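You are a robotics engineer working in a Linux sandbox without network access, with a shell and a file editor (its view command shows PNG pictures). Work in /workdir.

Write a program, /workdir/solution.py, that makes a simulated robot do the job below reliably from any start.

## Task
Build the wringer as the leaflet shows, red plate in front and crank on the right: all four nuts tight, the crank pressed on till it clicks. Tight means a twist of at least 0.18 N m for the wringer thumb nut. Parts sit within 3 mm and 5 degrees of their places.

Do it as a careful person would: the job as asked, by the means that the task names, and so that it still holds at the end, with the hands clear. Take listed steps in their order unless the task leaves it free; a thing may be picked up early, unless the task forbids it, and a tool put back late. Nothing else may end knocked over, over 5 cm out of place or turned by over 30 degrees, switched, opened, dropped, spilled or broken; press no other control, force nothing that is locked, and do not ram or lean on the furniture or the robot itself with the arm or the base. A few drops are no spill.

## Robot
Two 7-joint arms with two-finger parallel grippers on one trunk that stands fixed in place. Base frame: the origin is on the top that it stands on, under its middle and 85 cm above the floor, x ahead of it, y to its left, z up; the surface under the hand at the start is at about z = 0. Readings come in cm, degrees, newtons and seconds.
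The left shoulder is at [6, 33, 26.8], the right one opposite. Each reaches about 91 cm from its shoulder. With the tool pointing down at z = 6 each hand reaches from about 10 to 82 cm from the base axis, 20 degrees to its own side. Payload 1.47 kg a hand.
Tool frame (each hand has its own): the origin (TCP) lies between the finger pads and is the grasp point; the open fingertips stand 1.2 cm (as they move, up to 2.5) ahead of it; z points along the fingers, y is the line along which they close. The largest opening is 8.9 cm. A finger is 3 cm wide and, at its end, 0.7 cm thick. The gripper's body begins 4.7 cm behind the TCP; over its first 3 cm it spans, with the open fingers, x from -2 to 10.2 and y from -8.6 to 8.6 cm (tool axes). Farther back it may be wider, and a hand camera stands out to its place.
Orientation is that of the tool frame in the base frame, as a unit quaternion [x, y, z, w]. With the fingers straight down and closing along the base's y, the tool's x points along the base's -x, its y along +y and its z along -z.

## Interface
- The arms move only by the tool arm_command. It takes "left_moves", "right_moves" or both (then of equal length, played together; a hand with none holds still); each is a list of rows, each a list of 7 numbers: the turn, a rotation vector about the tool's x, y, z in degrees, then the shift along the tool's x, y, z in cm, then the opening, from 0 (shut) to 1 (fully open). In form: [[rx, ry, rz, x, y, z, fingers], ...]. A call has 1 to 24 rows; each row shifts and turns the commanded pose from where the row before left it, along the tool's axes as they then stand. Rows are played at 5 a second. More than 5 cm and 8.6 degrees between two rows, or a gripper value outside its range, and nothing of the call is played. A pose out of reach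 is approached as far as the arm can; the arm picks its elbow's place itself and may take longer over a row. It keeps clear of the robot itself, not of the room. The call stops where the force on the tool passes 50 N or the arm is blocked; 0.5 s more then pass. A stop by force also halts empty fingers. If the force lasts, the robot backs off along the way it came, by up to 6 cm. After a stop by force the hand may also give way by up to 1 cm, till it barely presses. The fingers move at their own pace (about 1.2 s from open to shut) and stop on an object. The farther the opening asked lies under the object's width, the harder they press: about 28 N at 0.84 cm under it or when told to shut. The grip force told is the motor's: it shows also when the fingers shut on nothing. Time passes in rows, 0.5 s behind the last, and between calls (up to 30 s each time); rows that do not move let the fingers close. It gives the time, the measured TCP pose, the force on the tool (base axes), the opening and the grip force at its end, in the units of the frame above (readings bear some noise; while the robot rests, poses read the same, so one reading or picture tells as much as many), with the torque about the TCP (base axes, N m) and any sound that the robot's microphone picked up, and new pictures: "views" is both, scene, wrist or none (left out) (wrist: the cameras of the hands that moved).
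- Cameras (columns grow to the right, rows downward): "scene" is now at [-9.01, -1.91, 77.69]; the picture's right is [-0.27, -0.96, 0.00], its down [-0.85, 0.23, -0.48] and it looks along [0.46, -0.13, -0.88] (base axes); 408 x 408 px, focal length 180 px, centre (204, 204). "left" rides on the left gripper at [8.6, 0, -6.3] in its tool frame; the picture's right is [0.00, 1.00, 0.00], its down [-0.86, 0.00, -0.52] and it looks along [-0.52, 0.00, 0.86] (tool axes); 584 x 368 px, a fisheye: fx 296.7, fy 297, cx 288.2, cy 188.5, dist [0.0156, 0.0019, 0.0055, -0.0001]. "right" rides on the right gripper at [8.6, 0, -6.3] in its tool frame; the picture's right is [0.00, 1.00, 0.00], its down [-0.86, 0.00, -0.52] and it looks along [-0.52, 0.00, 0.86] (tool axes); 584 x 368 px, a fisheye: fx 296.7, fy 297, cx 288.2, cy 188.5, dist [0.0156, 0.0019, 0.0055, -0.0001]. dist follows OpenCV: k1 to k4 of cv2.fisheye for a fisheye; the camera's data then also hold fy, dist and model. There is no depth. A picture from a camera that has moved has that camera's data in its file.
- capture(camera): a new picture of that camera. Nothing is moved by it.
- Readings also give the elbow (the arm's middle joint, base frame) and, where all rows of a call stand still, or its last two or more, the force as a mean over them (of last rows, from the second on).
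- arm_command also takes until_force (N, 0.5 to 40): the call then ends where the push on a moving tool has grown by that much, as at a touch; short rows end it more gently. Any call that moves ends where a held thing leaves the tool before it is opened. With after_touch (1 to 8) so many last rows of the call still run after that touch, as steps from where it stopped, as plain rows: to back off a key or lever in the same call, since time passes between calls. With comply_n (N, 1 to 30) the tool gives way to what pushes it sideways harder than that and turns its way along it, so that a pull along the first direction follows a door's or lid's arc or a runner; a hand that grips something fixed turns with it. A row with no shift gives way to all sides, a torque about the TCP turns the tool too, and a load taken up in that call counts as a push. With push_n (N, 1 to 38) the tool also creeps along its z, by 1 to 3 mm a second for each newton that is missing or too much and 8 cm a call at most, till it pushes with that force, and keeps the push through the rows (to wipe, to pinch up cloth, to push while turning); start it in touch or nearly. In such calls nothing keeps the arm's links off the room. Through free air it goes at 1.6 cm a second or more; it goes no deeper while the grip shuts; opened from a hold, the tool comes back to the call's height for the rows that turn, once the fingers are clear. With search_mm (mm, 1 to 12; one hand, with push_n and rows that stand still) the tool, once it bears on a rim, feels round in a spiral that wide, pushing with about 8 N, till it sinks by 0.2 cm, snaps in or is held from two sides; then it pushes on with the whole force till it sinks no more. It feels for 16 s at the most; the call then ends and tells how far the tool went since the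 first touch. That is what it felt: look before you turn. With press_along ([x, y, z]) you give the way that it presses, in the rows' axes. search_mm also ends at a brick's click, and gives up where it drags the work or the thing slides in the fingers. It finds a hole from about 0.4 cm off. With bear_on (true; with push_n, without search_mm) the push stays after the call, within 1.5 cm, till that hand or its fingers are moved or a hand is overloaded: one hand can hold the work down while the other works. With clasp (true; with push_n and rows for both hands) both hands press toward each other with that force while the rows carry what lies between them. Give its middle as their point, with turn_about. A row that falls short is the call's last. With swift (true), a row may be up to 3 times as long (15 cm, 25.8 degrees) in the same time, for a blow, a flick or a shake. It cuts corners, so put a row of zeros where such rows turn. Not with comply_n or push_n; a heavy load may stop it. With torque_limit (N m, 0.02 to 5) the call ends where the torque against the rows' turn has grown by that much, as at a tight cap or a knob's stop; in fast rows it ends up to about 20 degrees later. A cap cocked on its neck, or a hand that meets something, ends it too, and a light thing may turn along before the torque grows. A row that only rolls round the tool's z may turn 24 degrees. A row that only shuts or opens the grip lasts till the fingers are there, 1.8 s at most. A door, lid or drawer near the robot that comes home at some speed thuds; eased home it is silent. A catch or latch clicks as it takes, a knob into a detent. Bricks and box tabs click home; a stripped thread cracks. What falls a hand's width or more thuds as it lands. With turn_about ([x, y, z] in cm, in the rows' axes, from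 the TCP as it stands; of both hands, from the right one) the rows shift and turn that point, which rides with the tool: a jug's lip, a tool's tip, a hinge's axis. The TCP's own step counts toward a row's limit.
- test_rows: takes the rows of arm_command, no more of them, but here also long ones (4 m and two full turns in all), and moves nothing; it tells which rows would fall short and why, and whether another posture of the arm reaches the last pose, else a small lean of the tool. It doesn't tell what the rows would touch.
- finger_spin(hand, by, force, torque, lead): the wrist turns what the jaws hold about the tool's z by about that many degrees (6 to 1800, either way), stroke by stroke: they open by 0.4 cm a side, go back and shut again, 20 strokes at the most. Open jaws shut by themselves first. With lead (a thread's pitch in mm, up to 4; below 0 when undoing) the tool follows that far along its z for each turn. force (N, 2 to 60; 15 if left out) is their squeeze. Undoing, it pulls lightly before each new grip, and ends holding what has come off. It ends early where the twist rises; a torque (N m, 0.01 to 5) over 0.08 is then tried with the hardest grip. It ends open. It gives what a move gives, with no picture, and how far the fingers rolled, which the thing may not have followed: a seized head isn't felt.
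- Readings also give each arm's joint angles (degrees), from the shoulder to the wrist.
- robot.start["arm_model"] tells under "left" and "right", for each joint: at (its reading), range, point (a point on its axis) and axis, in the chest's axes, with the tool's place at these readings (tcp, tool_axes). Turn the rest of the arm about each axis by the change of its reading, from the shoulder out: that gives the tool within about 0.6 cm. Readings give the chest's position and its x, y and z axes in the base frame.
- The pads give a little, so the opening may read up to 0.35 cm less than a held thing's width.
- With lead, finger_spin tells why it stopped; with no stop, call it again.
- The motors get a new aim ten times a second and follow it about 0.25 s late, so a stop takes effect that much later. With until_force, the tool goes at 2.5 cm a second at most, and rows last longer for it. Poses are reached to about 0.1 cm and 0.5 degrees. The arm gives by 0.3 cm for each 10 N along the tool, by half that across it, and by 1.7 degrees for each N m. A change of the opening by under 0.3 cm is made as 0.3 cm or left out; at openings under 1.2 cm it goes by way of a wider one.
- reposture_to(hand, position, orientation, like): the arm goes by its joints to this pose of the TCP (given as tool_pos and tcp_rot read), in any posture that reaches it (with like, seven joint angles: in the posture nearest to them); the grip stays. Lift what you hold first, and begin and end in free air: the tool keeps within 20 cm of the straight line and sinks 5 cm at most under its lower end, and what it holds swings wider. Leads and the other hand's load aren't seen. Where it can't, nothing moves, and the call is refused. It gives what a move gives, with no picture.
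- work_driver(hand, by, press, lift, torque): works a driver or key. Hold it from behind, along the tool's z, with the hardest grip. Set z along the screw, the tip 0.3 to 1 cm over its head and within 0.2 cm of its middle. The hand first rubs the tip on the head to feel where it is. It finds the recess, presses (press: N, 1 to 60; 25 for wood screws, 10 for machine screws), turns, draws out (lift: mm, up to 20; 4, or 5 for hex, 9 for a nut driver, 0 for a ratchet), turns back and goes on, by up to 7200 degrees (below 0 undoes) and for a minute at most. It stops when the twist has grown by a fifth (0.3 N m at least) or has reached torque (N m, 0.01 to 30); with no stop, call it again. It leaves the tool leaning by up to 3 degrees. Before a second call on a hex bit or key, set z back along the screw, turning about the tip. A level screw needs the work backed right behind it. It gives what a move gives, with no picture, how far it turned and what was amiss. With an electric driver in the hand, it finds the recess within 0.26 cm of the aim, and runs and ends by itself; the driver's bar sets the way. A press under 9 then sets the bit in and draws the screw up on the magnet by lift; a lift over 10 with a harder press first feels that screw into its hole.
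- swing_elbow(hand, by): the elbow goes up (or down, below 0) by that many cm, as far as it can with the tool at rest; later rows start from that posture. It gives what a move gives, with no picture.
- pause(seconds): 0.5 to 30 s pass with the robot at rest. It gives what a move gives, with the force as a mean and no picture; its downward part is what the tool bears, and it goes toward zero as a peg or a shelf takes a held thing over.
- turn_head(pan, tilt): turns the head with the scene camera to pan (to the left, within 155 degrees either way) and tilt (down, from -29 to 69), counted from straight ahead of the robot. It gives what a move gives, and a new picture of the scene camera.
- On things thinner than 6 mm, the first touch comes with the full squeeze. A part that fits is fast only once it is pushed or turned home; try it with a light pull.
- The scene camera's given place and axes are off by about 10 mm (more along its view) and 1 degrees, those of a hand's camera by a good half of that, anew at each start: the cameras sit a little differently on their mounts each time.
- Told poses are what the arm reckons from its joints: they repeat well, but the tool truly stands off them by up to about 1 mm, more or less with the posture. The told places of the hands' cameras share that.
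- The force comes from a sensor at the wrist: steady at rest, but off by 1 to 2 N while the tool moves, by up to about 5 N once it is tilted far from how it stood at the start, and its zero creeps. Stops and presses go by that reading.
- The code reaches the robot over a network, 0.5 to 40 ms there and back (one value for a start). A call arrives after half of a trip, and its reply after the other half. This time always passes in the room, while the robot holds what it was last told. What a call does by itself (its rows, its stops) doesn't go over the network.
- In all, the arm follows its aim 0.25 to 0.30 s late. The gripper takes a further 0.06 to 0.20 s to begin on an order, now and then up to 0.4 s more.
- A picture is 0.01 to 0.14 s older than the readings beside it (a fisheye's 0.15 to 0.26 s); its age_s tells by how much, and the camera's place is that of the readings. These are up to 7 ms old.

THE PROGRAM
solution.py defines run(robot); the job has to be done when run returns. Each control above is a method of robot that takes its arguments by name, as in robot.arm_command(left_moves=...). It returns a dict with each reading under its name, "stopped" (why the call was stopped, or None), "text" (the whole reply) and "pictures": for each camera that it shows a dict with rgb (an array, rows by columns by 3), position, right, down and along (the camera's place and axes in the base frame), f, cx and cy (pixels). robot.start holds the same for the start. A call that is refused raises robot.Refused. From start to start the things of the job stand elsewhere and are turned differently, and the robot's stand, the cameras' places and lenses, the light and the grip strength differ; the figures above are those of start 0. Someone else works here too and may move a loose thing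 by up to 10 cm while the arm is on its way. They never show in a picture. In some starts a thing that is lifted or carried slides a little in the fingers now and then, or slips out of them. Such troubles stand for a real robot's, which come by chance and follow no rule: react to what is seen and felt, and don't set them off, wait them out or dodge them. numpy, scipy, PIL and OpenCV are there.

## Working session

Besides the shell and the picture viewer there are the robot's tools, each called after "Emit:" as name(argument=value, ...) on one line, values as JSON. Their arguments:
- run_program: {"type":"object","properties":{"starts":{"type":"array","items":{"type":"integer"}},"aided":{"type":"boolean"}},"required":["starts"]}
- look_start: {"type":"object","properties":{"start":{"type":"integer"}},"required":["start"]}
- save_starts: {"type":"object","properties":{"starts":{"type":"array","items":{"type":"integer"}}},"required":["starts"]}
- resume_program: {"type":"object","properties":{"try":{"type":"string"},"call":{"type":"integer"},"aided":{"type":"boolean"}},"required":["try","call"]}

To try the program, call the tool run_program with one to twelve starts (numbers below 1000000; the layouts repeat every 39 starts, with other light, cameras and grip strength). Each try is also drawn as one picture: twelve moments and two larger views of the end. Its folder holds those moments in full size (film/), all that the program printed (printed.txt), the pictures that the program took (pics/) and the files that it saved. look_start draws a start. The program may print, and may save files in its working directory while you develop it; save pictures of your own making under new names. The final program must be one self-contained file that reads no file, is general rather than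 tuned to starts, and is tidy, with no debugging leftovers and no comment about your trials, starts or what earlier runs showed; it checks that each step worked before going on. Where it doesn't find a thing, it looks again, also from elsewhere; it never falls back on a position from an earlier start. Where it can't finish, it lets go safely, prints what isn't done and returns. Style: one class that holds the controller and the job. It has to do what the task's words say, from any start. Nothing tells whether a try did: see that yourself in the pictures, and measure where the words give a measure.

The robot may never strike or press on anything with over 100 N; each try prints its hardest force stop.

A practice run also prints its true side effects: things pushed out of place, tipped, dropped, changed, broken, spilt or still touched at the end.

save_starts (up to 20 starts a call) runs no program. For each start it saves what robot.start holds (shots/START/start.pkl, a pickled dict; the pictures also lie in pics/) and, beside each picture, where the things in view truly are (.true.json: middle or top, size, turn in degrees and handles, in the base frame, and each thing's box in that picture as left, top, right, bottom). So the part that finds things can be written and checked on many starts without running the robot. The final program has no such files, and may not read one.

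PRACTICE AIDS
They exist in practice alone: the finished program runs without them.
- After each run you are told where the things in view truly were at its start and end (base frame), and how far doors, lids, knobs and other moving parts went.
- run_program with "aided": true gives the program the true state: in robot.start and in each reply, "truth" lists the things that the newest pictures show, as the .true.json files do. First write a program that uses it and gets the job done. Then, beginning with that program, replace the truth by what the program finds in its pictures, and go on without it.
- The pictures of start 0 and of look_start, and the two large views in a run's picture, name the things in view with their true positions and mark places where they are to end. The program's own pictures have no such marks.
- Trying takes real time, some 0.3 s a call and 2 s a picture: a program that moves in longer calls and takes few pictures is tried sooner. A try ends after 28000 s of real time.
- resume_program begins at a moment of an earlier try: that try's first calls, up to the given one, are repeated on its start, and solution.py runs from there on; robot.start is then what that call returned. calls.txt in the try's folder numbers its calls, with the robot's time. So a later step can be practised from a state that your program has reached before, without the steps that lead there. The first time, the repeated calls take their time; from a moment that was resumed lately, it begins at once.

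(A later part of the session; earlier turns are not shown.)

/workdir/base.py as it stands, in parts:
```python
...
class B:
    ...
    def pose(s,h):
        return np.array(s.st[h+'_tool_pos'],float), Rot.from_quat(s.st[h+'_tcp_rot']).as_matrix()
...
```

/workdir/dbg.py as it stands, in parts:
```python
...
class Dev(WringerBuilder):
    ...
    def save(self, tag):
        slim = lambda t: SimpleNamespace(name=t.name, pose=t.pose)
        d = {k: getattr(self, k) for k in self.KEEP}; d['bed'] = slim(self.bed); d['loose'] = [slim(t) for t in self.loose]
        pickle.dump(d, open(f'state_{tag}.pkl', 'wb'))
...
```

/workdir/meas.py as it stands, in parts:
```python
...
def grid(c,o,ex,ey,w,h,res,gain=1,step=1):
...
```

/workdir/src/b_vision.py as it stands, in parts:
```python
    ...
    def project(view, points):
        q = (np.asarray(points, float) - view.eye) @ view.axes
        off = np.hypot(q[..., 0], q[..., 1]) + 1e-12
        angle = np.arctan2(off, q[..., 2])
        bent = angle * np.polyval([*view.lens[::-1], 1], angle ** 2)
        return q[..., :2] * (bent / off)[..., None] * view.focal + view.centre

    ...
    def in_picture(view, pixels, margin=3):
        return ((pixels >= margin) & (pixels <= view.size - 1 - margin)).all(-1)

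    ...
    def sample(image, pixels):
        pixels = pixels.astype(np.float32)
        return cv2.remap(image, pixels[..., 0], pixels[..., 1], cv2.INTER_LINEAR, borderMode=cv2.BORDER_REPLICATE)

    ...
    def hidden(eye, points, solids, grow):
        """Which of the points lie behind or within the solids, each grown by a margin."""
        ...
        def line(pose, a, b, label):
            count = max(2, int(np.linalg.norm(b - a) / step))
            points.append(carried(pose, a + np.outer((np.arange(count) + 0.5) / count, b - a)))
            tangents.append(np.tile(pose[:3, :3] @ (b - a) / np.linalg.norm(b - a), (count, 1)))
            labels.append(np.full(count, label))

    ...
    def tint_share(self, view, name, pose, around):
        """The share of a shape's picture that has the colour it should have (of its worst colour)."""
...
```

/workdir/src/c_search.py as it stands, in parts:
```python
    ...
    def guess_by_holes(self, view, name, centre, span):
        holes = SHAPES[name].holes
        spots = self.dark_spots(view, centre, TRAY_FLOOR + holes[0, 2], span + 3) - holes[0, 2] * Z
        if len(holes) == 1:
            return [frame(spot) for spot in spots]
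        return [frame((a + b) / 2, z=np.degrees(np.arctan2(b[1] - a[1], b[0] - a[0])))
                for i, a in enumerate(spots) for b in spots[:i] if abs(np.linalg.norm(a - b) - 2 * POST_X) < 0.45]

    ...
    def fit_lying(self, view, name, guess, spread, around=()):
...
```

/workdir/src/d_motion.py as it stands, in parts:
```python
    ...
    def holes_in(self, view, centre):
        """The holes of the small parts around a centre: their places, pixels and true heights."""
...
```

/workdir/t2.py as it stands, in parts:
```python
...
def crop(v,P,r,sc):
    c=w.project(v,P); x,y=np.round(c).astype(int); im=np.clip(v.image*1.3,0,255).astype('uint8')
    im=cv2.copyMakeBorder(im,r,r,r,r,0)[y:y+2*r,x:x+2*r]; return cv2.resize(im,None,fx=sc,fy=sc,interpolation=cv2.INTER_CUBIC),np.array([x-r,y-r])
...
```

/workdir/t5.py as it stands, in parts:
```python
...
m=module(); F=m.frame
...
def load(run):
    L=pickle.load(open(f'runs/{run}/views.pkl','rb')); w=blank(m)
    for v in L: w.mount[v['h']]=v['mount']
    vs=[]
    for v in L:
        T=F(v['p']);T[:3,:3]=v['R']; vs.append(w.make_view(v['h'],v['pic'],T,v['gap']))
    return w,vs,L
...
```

View /workdir/v/a.png

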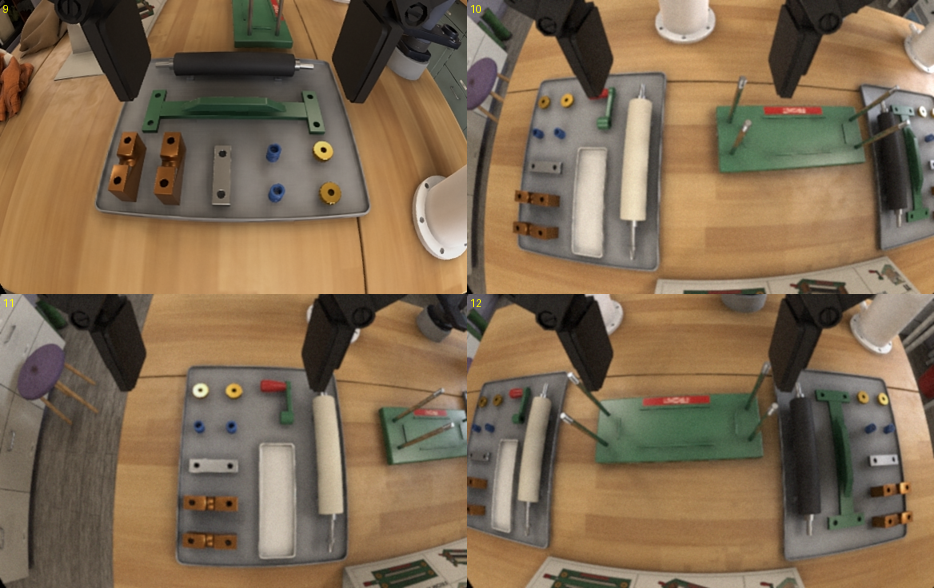

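```bash
cd /workdir; python - <<'E'
from t5 import *
w,vs,L=load('019_start5'); print(w.balance)
v=vs[11]; c=np.array([36,-55,1.])
for n in ('block','plate','nut'):
    for g in w.guess_by_holes(v,n,c,22):
        if g[1,3]>-50 or g[1,3]<-64: continue
        f=w.fit_lying(v,n,g,0.15); print(n,g[:3,3],round(w.tint_share(v,n,g,()),2),f.pose[:3,3],f'e{f.edges:.2f} h{f.holes:.2f} t{f.tint:.2f} s{f.seen:.2f}')
print(len(w.holes_in(v,c)))
E
sed -n 35,52p runs/019_start1/log.txt
```

```text
{'left': array([0.841, 0.977, 1.182], dtype=float32), 'right': array([0.95 , 0.999, 1.05 ], dtype=float32)}
block [ 40.3  -55.85   0.4 ] 0.25 [ 40.263 -55.746   0.4  ] e0.46 h0.53 t0.25 s1.00
block [ 40.3  -60.65   0.4 ] 0.25 [ 40.147 -60.668   0.4  ] e0.50 h0.62 t0.25 s1.00
block [ 42.9 -58.4   0.4] 0.98 [ 42.883 -58.392   0.399] e0.77 h0.69 t0.99 s1.00
block [ 45.5  -60.95   0.4 ] 0.5 [ 45.517 -60.999   0.4  ] e0.52 h0.78 t0.50 s1.00
block [ 26.2  -57.95   0.4 ] 0.02 [ 26.416 -57.971   0.4  ] e0.45 h0.50 t0.01 s1.00
block [ 31.9 -58.1   0.4] 0.0 [ 31.777 -57.898   0.4  ] e0.37 h0.66 t0.00 s1.00
block [ 45.55 -55.95   0.4 ] 0.5 [ 45.541 -55.844   0.4  ] e0.47 h0.62 t0.50 s1.00
block [ 48.15 -58.5    0.4 ] 0.93 [ 48.132 -58.533   0.4  ] e0.65 h0.69 t0.91 s1.00
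block [ 35.3  -60.25   0.4 ] 0.0 [ 35.    -60.146   0.4  ] e0.42 h0.50 t0.00 s1.00
plate [ 37.25 -58.4    0.4 ] 1.0 [ 37.241 -58.427   0.4  ] e0.79 h0.69 t1.00 s1.00
plate [ 40.1  -55.95   0.4 ] 0.75 [ 40.196 -55.853   0.4  ] e0.60 h0.59 t0.75 s1.00
plate [ 40.   -61.15   0.4 ] 0.75 [ 40.219 -61.246   0.4  ] e0.49 h0.62 t0.75 s1.00
plate [ 42.85 -58.7    0.4 ] 0.0 [ 42.866 -58.64    0.4  ] e0.77 h0.69 t0.00 s1.00
plate [ 24.7 -58.2   0.4] 0.75 [ 24.656 -58.178   0.4  ] e0.46 h0.56 t0.75 s1.00
plate [ 30.85 -58.4    0.4 ] 0.5 [ 30.829 -58.38    0.4  ] e0.56 h1.00 t0.50 s1.00
plate [ 48.6  -58.75   0.4 ] 0.0 [ 48.636 -58.671   0.4  ] e0.71 h0.72 t0.00 s1.00
plate [ 34.6  -60.75   0.4 ] 1.0 [ 34.489 -60.779   0.4  ] e0.43 h0.55 t0.96 s1.00
plate [ 31.45 -58.2    0.4 ] 0.62 [ 31.557 -58.243   0.4  ] e0.43 h0.72 t0.65 s1.00
nut [ 37.3 -60.9   0.4] 0.0 [ 37.276 -60.867   0.4  ] e0.58 h1.00 t0.00 s1.00
nut [ 42.9 -56.    0.4] 0.02 [ 42.868 -55.97    0.4  ] e0.64 h1.00 t0.01 s1.00
nut [ 37.3 -55.9   0.4] 0.0 [ 37.335 -55.891   0.4  ] e0.65 h1.00 t0.00 s1.00
nut [ 24.9 -55.4   0.4] 0.97 [ 24.945 -55.432   0.4  ] e0.89 h1.00 t0.96 s1.00
nut [ 31.1 -55.8   0.4] 0.0 [ 31.031 -55.761   0.4  ] e0.52 h1.00 t0.00 s1.00
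nut [ 42.9 -61.4   0.4] 0.0 [ 42.841 -61.373   0.4  ] e0.55 h1.00 t0.00 s1.00
nut [ 48.5 -61.5   0.4] 0.06 [ 48.506 -61.451   0.4  ] e0.70 h1.00 t0.06 s1.00
nut [ 24.9 -61.    0.4] 0.16 [ 24.918 -60.97    0.4  ] e0.97 h1.00 t0.15 s1.00
nut [ 31.  -61.    0.4] 0.0 [ 30.978 -60.97    0.4  ] e0.48 h0.88 t0.00 s1.00
nut [ 48.6 -56.    0.4] 0.0 [ 48.568 -56.059   0.4  ] e0.71 h1.00 t0.00 s1.00
nut [ 32.1 -60.5   0.4] 0.0 [ 32.213 -60.572   0.4  ] e0.36 h0.62 t0.00 s1.00
2
 [113|v29] gripped  left 2.56 [ 0.05  0.   -0.07]
 [115|v30] in hand [ 0.01  0.04  0.02 -0.08  0.34 -0.  ] e0.96 h1.00 t0.99 s0.67 0.98 [ 0.19  0.07 -0.1 ] [ 1.41 -1.66 -0.01]
   [text] 116 heard: thud
dropped nut 1 8 13 thud
 [120|v31] found [-0. -0. -0.  0. -0. -0.] e0.86 h1.00 t0.98 s1.00 [-0.17 -0.18  0.  ]
 [125|v31] gripped  left 2.67 [-0.05  0.03  0.03]
 [127|v32] in hand [-0.05  0.03  0.04 -0.04  0.3   0.  ] e0.88 h0.88 t1.00 s0.73 0.97 [ 0.16  0.05 -0.1 ] [ 2.07 -2.29 -0.01]
   [text] 128 heard: thud
dropped nut 1 14 14 thud
 [132|v33] found [-0.   -0.   -0.    0.   -0.01  0.  ] e0.87 h1.00 t1.00 s1.00 [-0.06 -0.08 -0.  ]
   [stop] 140 stopped in row 1 (left hand): the force on the tool passed its limit at 57 N (the readings are from after the stop); the commanded pose is now the mea
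 [140|v33] gripped  left 2.67 [ 0.45 -0.34  0.57]
trouble plate the fingers missed the plate
 [145|v34] found [-0.08 -0.   -0.   -0.   -0.01  0.03] e0.76 h0.00 t0.33 s0.96 [ 0.13 -0.15  0.  ]
 [153|v34] gripped  left 3.77 [ 0.01  0.07 -0.06]
 [155|v35] in hand [-0.05  0.05  0.13 -0.03 -0.05  0.1 ] e0.65 h0.00 t0.35 s0.58 0.65 [-0.06  0.05  0.14] [-0.01 -0.09 -0.1 ]
   [text] 156 heard: thud
dropped black roller 1 12 17 thud
```

```bash
cd /workdir; python - <<'E'
import pickle,numpy as np
from PIL import Image
ims=[]
for s in (1,3,13,30):
    L=pickle.load(open(f'runs/019_start{s}/views.pkl','rb')); H=[v for v in L if v['tag']=='hunt']
    ims+=[Image.fromarray(H[i]['pic']['rgb']).rotate(180) for i in (5,14)]
o=Image.new('RGB',(584*2,368*4))
for k,i in enumerate(ims): o.paste(i,(584*(k%2),368*(k//2)))
o.save('v/a.png')
print(H[5]['truth'][:3] if isinstance(H[5]['truth'],list) else H[5]['truth'])
E
```

```text
[{'name': 'wringer bed', 'centre': [30.6, -8.2, 7.8], 'size': [27.0, 11.0, 15.6], 'yaw': -85.0, 'tilt': 0, 'foot_top_z': [0.0, 15.6]}, {'name': 'bearing block', 'centre': [41.3, 16.5, 1.4], 'size': [2.0, 7.6, 3.9], 'yaw': 10.0, 'tilt': 90, 'foot_top_z': [0.4, 2.4]}, {'name': 'blue spring', 'centre': [31.5, 28.0, 1.5], 'size': [1.7, 1.7, 2.2], 'yaw': -91.0, 'tilt': 0, 'foot_top_z': [0.4, 2.6]}]
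```

View /workdir/v/a.png

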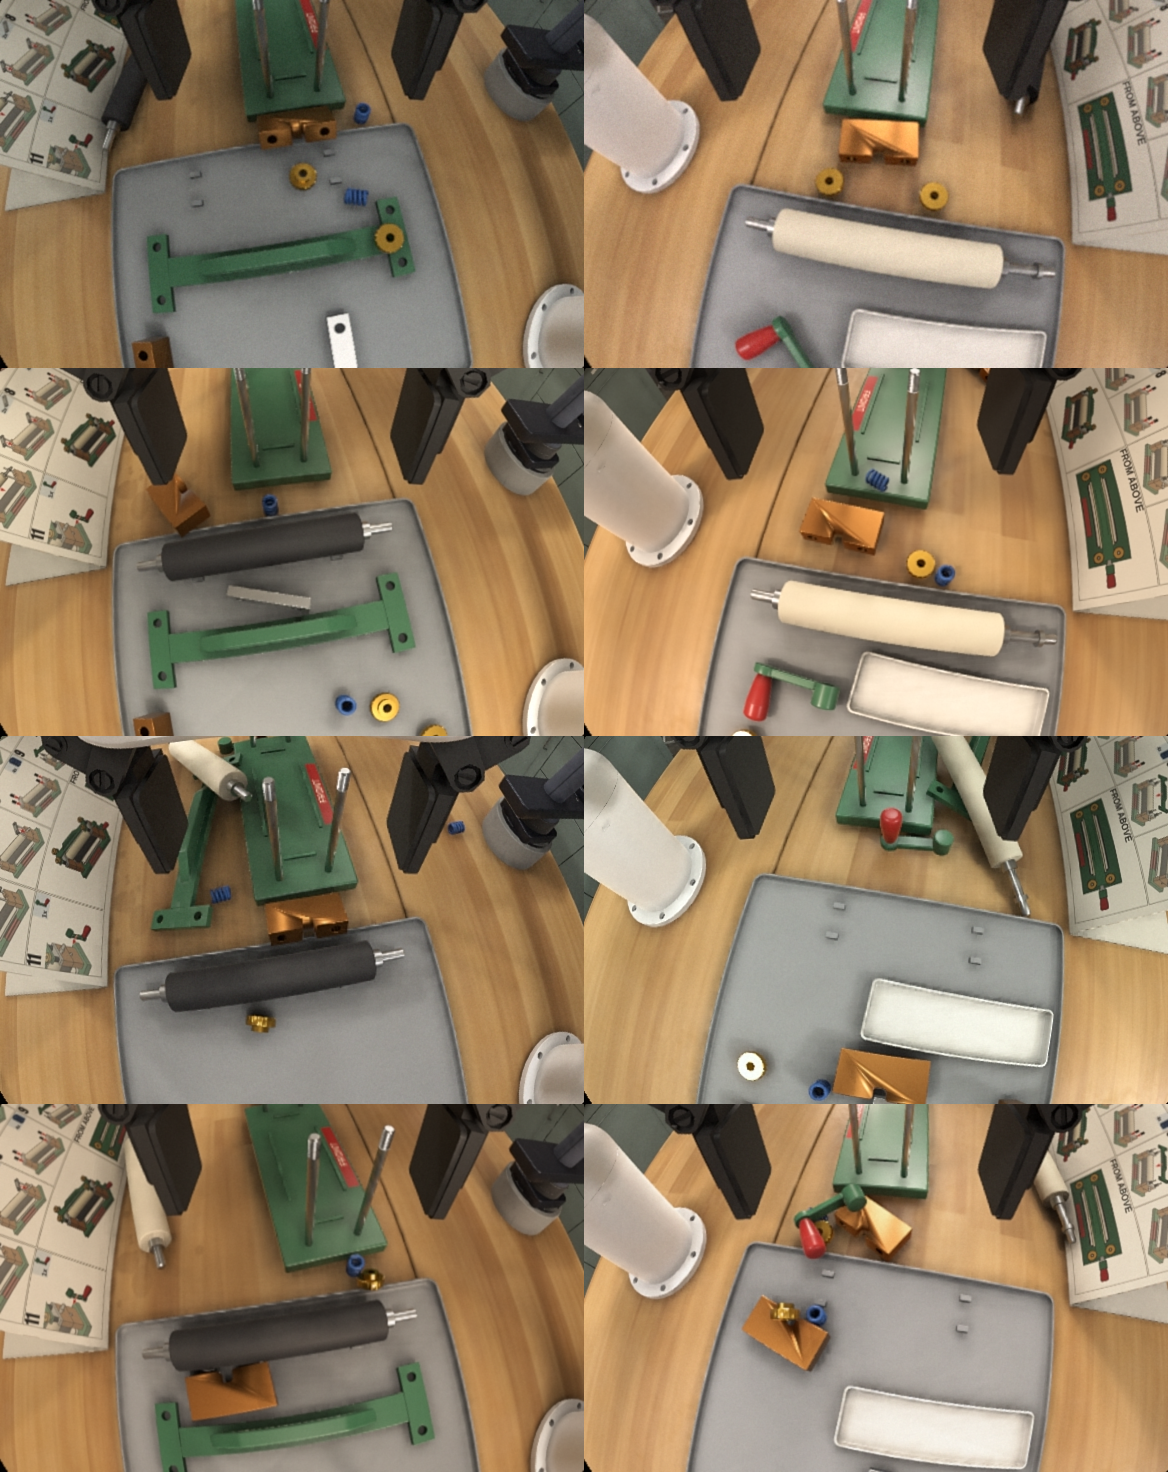

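```bash
cd /workdir; grep -l "slipped" runs/*/log.txt runs/*/printed.txt 2>/dev/null; for f in $(grep -l "slipped" runs/*/log.txt runs/*/printed.txt 2>/dev/null | grep -v "018.*printed"); do echo "--- $f"; grep -B4 -A6 "slipped" $f | cut -c1-170 | head -14; done; python - <<'E'
import pickle,numpy as np,collections
C=collections.defaultdict(list)
for s in (1,3,7,9,11,13,15,46,30):
    L=pickle.load(open(f'runs/019_start{s}/views.pkl','rb')); H=[v for v in L if v['tag']=='hunt']; T={}
    for v in H:
        for t in v['truth']: T[(t['name'],tuple(np.round(t['centre'],0)))]=t
    for t in T.values(): C[t['name']].append((t['tilt'],t['foot_top_z'][0]))
for n,l in C.items(): print(n,sorted(collections.Counter(l).items()))
E
```

```text
runs/017_start2/log.txt
runs/018_start40/log.txt
runs/018_start45/log.txt
runs/017_start2/printed.txt
runs/018_start40/printed.txt
runs/018_start45/printed.txt
--- runs/017_start2/log.txt
 [62|v20] found [ 0.  0. -0.  0. -0. -0.] e0.97 h0.00 t1.00 s1.00 [ 0.06  0.02 -0.  ]
 [70|v20] gripped  right 5.6 [ 0.02  0.01 -0.02]
 [72|v21] in hand [-0.26 -0.    0.05  0.05 -0.28  0.03] e0.93 h0.00 t0.47 s0.65 0.9 [ 0.01 -0.01  0.05] [ 0.31 -0.07 -0.04]
   [stop] 73 stopped in row 18 (right hand): the held thing left the tool; the commanded pose is now the measured one
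Trying again: the pan slipped out of the fingers.
    left [38.58 31.86 20.66] 8.88
    right [ 23.97 -14.76  23.95] 1.2
 [78|v23] hunt  pan [ 26.   -13.76   1.  ] 0
 [81|v24] hunt  pan [ 26.   -13.76   1.  ] 0
 [84|v25] hunt  pan [ 26.   -13.76   1.  ] 0
 [89|v26] hunt  pan [30 20  1] 0
--- runs/018_start40/log.txt
== 8 plate (0, -11.5, 9.9) call 286 t 620.7 real 827
 [292|v52] found [ 0.   -0.    0.   -0.01  0.   -0.  ] e0.96 h1.00 t1.00 s1.00 [ 0.01 -0.01  0.  ]
 [298|v52] gripped  right 7.59 [-0.01  0.   -0.07]
   [stop] 299 stopped in row 3 (right hand): the held thing left the tool
Trying again: the plate slipped out of the fingers.
    left [36.99 46.01 32.  ] 8.37
    right [ 37.63 -57.69   5.28] 6.08
 [304|v54] hunt  plate [ 37.64 -57.69   1.  ] 1
 [308|v55] found [ 0.   -0.   -0.   -0.   -0.01 -0.  ] e0.95 h1.00 t1.00 s1.00 [ 0.   -0.02 -0.  ]
 [313|v55] gripped  right 7.59 [-0.   -0.02  0.04]
 [315|v56] in hand [-0.14  0.01  0.13 -0.03 -1.29  0.01] e0.77 h0.70 t1.00 s0.82 0.77 [-0.22  0.01  0.14] [2.23 0.2  0.08]
--- runs/018_start45/log.txt
 [625|v94] gripped  right 2.68 [-0.11 -0.01 -0.03]
 [627|v95] in hand [ 0.02  0.01 -0.01  0.02  0.02  0.  ] e0.77 h0.71 t0.98 s0.72 0.78 [ 0.07  0.01 -0.05] [ 0.32 -0.2  -0.  ]
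   [stop] 628 stopped in row 14 (right hand): the held thing left the tool
   [text] 628 heard: thud
Trying again: the nut slipped out of the fingers.
    left [37.02 45.99 32.03] 4.05
    right [ 29.58 -37.63  24.09] 0.0
 [633|v97] hunt  nut [ 29.68 -37.58   1.  ] 1
 [637|v98] found [-0.  0.  0. -0.  0. -0.] e0.58 h1.00 t0.91 s1.00 [-0.08 -0.06  0.  ]
 [642|v98] gripped  right 2.64 [ 0.02 -0.01  0.01]
 [644|v99] in hand [ 0.    0.01 -0.05 -0.   -0.29 -0.  ] e0.47 h0.76 t0.86 s0.71 0.51 [ 0.74  0.01 -0.67] [-0.45  0.47 -0.  ]
--- runs/017_start2/printed.txt
built 0 real 1282 ['Trying again: the pan slipped out of the fingers.', 'Trying again: no pan was found.', 'Trying again: no pan was found.', 'Trying again: no pan was fo
wringer bed [((0, 0.0), 9)]
bearing block [((0, 0.4), 16), ((0, 2.1), 1), ((58, 0.0), 1), ((69, 0.0), 1), ((70, 0.4), 1), ((74, 0.4), 1), ((87, 0.4), 1), ((90, 0.0), 6), ((90, 0.4), 4), ((91, 0.4), 1), ((95, 0.0), 1), ((124, 0.0), 1), ((180, 0.4), 1)]
blue spring [((0, 0.0), 4), ((0, 0.4), 15), ((23, 2.2), 1), ((90, -0.3), 6), ((90, 0.1), 5), ((90, 1.8), 1), ((180, 0.0), 2), ((180, 0.4), 2)]
pressure plate [((0, 0.0), 1), ((0, 0.4), 14), ((11, 0.4), 1), ((90, 0.4), 1), ((165, 0.4), 1)]
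black roller [((90, -0.6), 1), ((90, -0.1), 1), ((90, 0.0), 1), ((90, 0.4), 1), ((90, 0.5), 1), ((90, 0.6), 4)]
cream roller [((90, -0.2), 1), ((90, 0.3), 1), ((90, 0.5), 1), ((90, 0.6), 5), ((101, -1.8), 1)]
white drip pan [((0, 0.4), 7), ((7, 0.4), 1), ((13, 0.4), 1)]
wringer bridge [((0, 0.4), 7), ((17, 0.0), 1), ((19, 0.0), 1)]
wringer thumb nut [((0, 0.0), 2), ((0, 0.4), 4), ((0, 1.2), 1), ((2, 0.4), 1), ((90, -0.5), 1), ((90, -0.1), 2), ((101, 1.6), 1), ((137, -0.1), 1), ((155, 0.2), 1), ((180, 0.0), 1), ((180, 0.4), 6)]
wringer crank [((90, 0.4), 1)]
wringer leaflet [((0, 0.0), 1)]
first wringer parts tray [((0, 0.0), 1)]
```

```bash
cd /workdir; python - <<'E'
import pickle,numpy as np,collections
seen=set()
for s in (1,3,7,9,11,13,15,46,30):
    L=pickle.load(open(f'runs/019_start{s}/views.pkl','rb')); H=[v for v in L if v['tag']=='hunt']; T={}
    for v in H:
        for t in v['truth']:
            if any(k in t['name'] for k in ('leaf','tray','crank')) and (s,t['name']) not in seen: seen.add((s,t['name'])); print(s,t)
    print(s,[len(v['truth']) for v in H])
E
python - <<'E'
from PIL import Image
im=Image.open('/workdir/runs/019_start30/film.png'); print(im.size)
w,h=im.size
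im.crop((0,int(h*0.6),w,h)).resize((1100,int(1100*h*0.4/w))).save('/workdir/v/a.png')
E
```

```text
1 [16, 16, 16, 16, 16, 16, 16, 16, 16, 16, 16, 16, 16, 16, 16, 16, 16, 16]
3 [16, 16, 16, 16, 16, 16, 16, 16, 16, 16, 16, 16, 16, 16, 16, 16, 16, 16]
7 [16, 16, 16, 16, 16, 16, 16, 16, 16, 16, 16, 16, 16, 16, 16, 16, 16, 16]
9 [16, 16, 16, 16, 16, 16, 16, 16, 16, 16, 16, 16, 16, 16, 16, 16, 16, 16]
11 [16, 16, 16, 16, 16, 16, 16, 16, 16, 16, 16, 16, 16, 16, 16, 16, 16, 16]
13 [16, 16, 16, 16, 16, 16, 16, 16, 16, 16, 16, 16, 16, 16, 16, 16, 16, 16]
15 {'name': 'wringer crank', 'centre': [26.7, -47.5, 1.5], 'size': [8.0, 2.2, 5.2], 'yaw': -180.0, 'tilt': 90, 'foot_top_z': [0.4, 2.6]}
15 [16, 16, 16, 16, 16, 16, 16, 16, 16, 16, 16, 16, 16, 16, 16, 16, 16, 16]
46 {'name': 'wringer leaflet', 'centre': [64.5, -20.0, 13.3], 'size': [42.0, 19.3, 26.5], 'yaw': -90.0, 'tilt': 0, 'foot_top_z': [0.0, 26.5]}
46 {'name': 'first wringer parts tray', 'centre': [36.5, 12.5, 0.6], 'size': [27.5, 34.0, 1.2], 'yaw': -90.0, 'tilt': 0, 'foot_top_z': [0.0, 1.2]}
46 [16, 16, 16, 16, 16, 16, 16, 16, 16, 16, 16, 16, 16, 16, 16, 16, 16, 16]
30 [16, 16, 16, 16, 16, 16, 16, 16, 16, 16, 16, 16, 16, 16, 16, 16, 16, 16]
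(1280, 1000)
```

View /workdir/v/a.png

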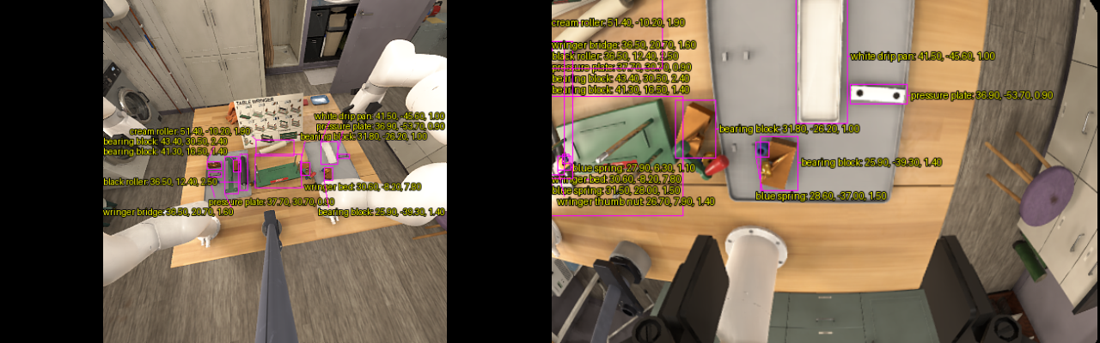

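```bash
cd /workdir; cat > t11.py <<'E'
from t5 import *
import pickle,os
def hunts(s):
    w,vs,L=load(f'019_start{s}'); st=pickle.load(open(f'runs/019_start{s}/state_0.pkl','rb'))
    w.bed=st['bed']; w.loose=[]; w.built=[]
    H=[(v,l) for v,l in zip(vs,L) if l['tag']=='hunt']
    T={}
    for v,l in H:
        for t in l['truth']: T[(t['name'],tuple(np.round(t['centre'],0)))]=t
    return w,[v for v,l in H],list(T.values())
STARTS=(1,3,7,9,11,13,15,46,30)
E
python - <<'E'
from t11 import *
import matplotlib; matplotlib.use('Agg'); import matplotlib.pyplot as plt
fig,ax=plt.subplots(3,6,figsize=(15,8)); ax=ax.ravel(); k=0
for s in STARTS:
    w,H,T=hunts(s)
    for hand in m.HANDS:
        V=[v for v in H if v.hand==hand]
        def col(pts):
            out=[]
            for v in V:
                px=w.project(v,pts); ok=w.in_picture(v,px)&~w.hidden(v.eye,pts,v.fingers,0.3)
                if ok.any(): out.append(w.sample(cv2.GaussianBlur(v.image,(0,0),1.0)+5,px[ok][None])[0])
            c=np.concatenate(out) if out else np.ones((1,3)); return np.log(c[:,0]/c[:,1]),np.log(c[:,1]/c[:,2])
        rng=np.random.default_rng(0)
        wood=np.c_[rng.uniform(12,18,200),w.bed.pose[1,3]+rng.uniform(-10,10,200),np.zeros(200)]
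        ax[k].plot(*col(wood),'.',ms=1,c='gray')
        for n,c,r in (('bearing block','r',0.8),('wringer thumb nut','g',0.6)):
            P=[np.array(t['centre'])+rng.uniform(-r,r,(15,3)) for t in T if t['name']==n]
            if P: ax[k].plot(*col(np.concatenate(P)),'.',ms=1.5,c=c)
        ax[k].set_xlim(-.1,1); ax[k].set_ylim(-.1,1.6); ax[k].set_title(f'{s} {hand}',fontsize=8); ax[k].grid(); k+=1
plt.tight_layout(); plt.savefig('v/a.png',dpi=90)
E
```

```text
Traceback (most recent call last):
  File "<stdin>", line 2, in <module>
ModuleNotFoundError: No module named 'matplotlib'
```

View /workdir/v/a.png

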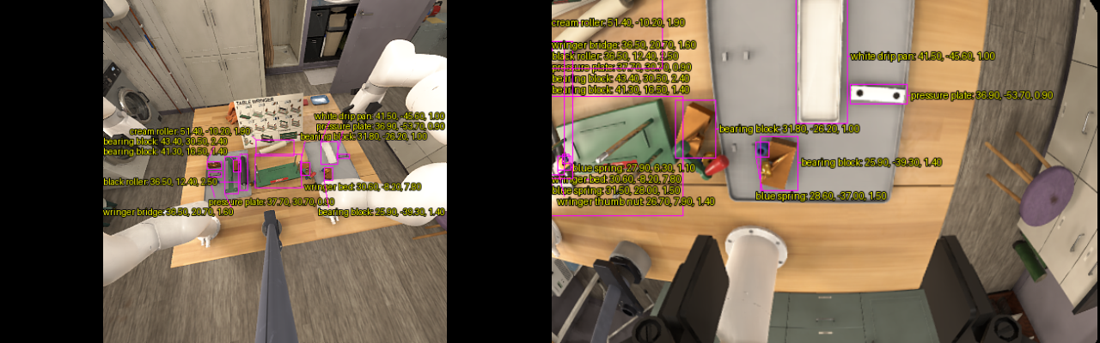

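```bash
cd /workdir; python - <<'E'
from t11 import *
tiles=[]
for s in STARTS:
    w,H,T=hunts(s)
    for hand in m.HANDS:
        V=[v for v in H if v.hand==hand]
        im=np.full((300,200,3),255,np.uint8)
        P2=lambda a,b:(int((a+.1)*180),int(290-(b+.05)*180))
        for g in np.arange(0,1.6,.2): cv2.line(im,P2(g,-.1),P2(g,1.6),(225,)*3); cv2.line(im,P2(-.1,g),P2(1,g),(225,)*3)
        def plot(pts,c):
            for v in V:
                px=w.project(v,pts); ok=w.in_picture(v,px)&~w.hidden(v.eye,pts,v.fingers,0.3)
                if ok.any():
                    for r,g,b in w.sample(cv2.GaussianBlur(v.image,(0,0),1.0)+5,px[ok][None])[0]: cv2.circle(im,P2(np.log(r/g),np.log(g/b)),0,c)
        rng=np.random.default_rng(0)
        wood=np.c_[rng.uniform(12,18,200),w.bed.pose[1,3]+rng.uniform(-10,10,200),np.zeros(200)]
        plot(wood,(0,0,0))
        for n,c,r in (('bearing block',(0,0,255),0.8),('wringer thumb nut',(0,170,0),0.6)):
            P=[np.array(t['centre'])+rng.uniform(-r,r,(25,3)) for t in T if t['name']==n]
            if P: plot(np.concatenate(P),c)
        cv2.putText(im,f'{s} {hand}',(5,12),0,.4,(255,0,0)); tiles.append(im)
cv2.imwrite('v/a.png',np.vstack([np.hstack(tiles[i:i+6]) for i in (0,6,12)]))
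E
```

```text
(no output)
```

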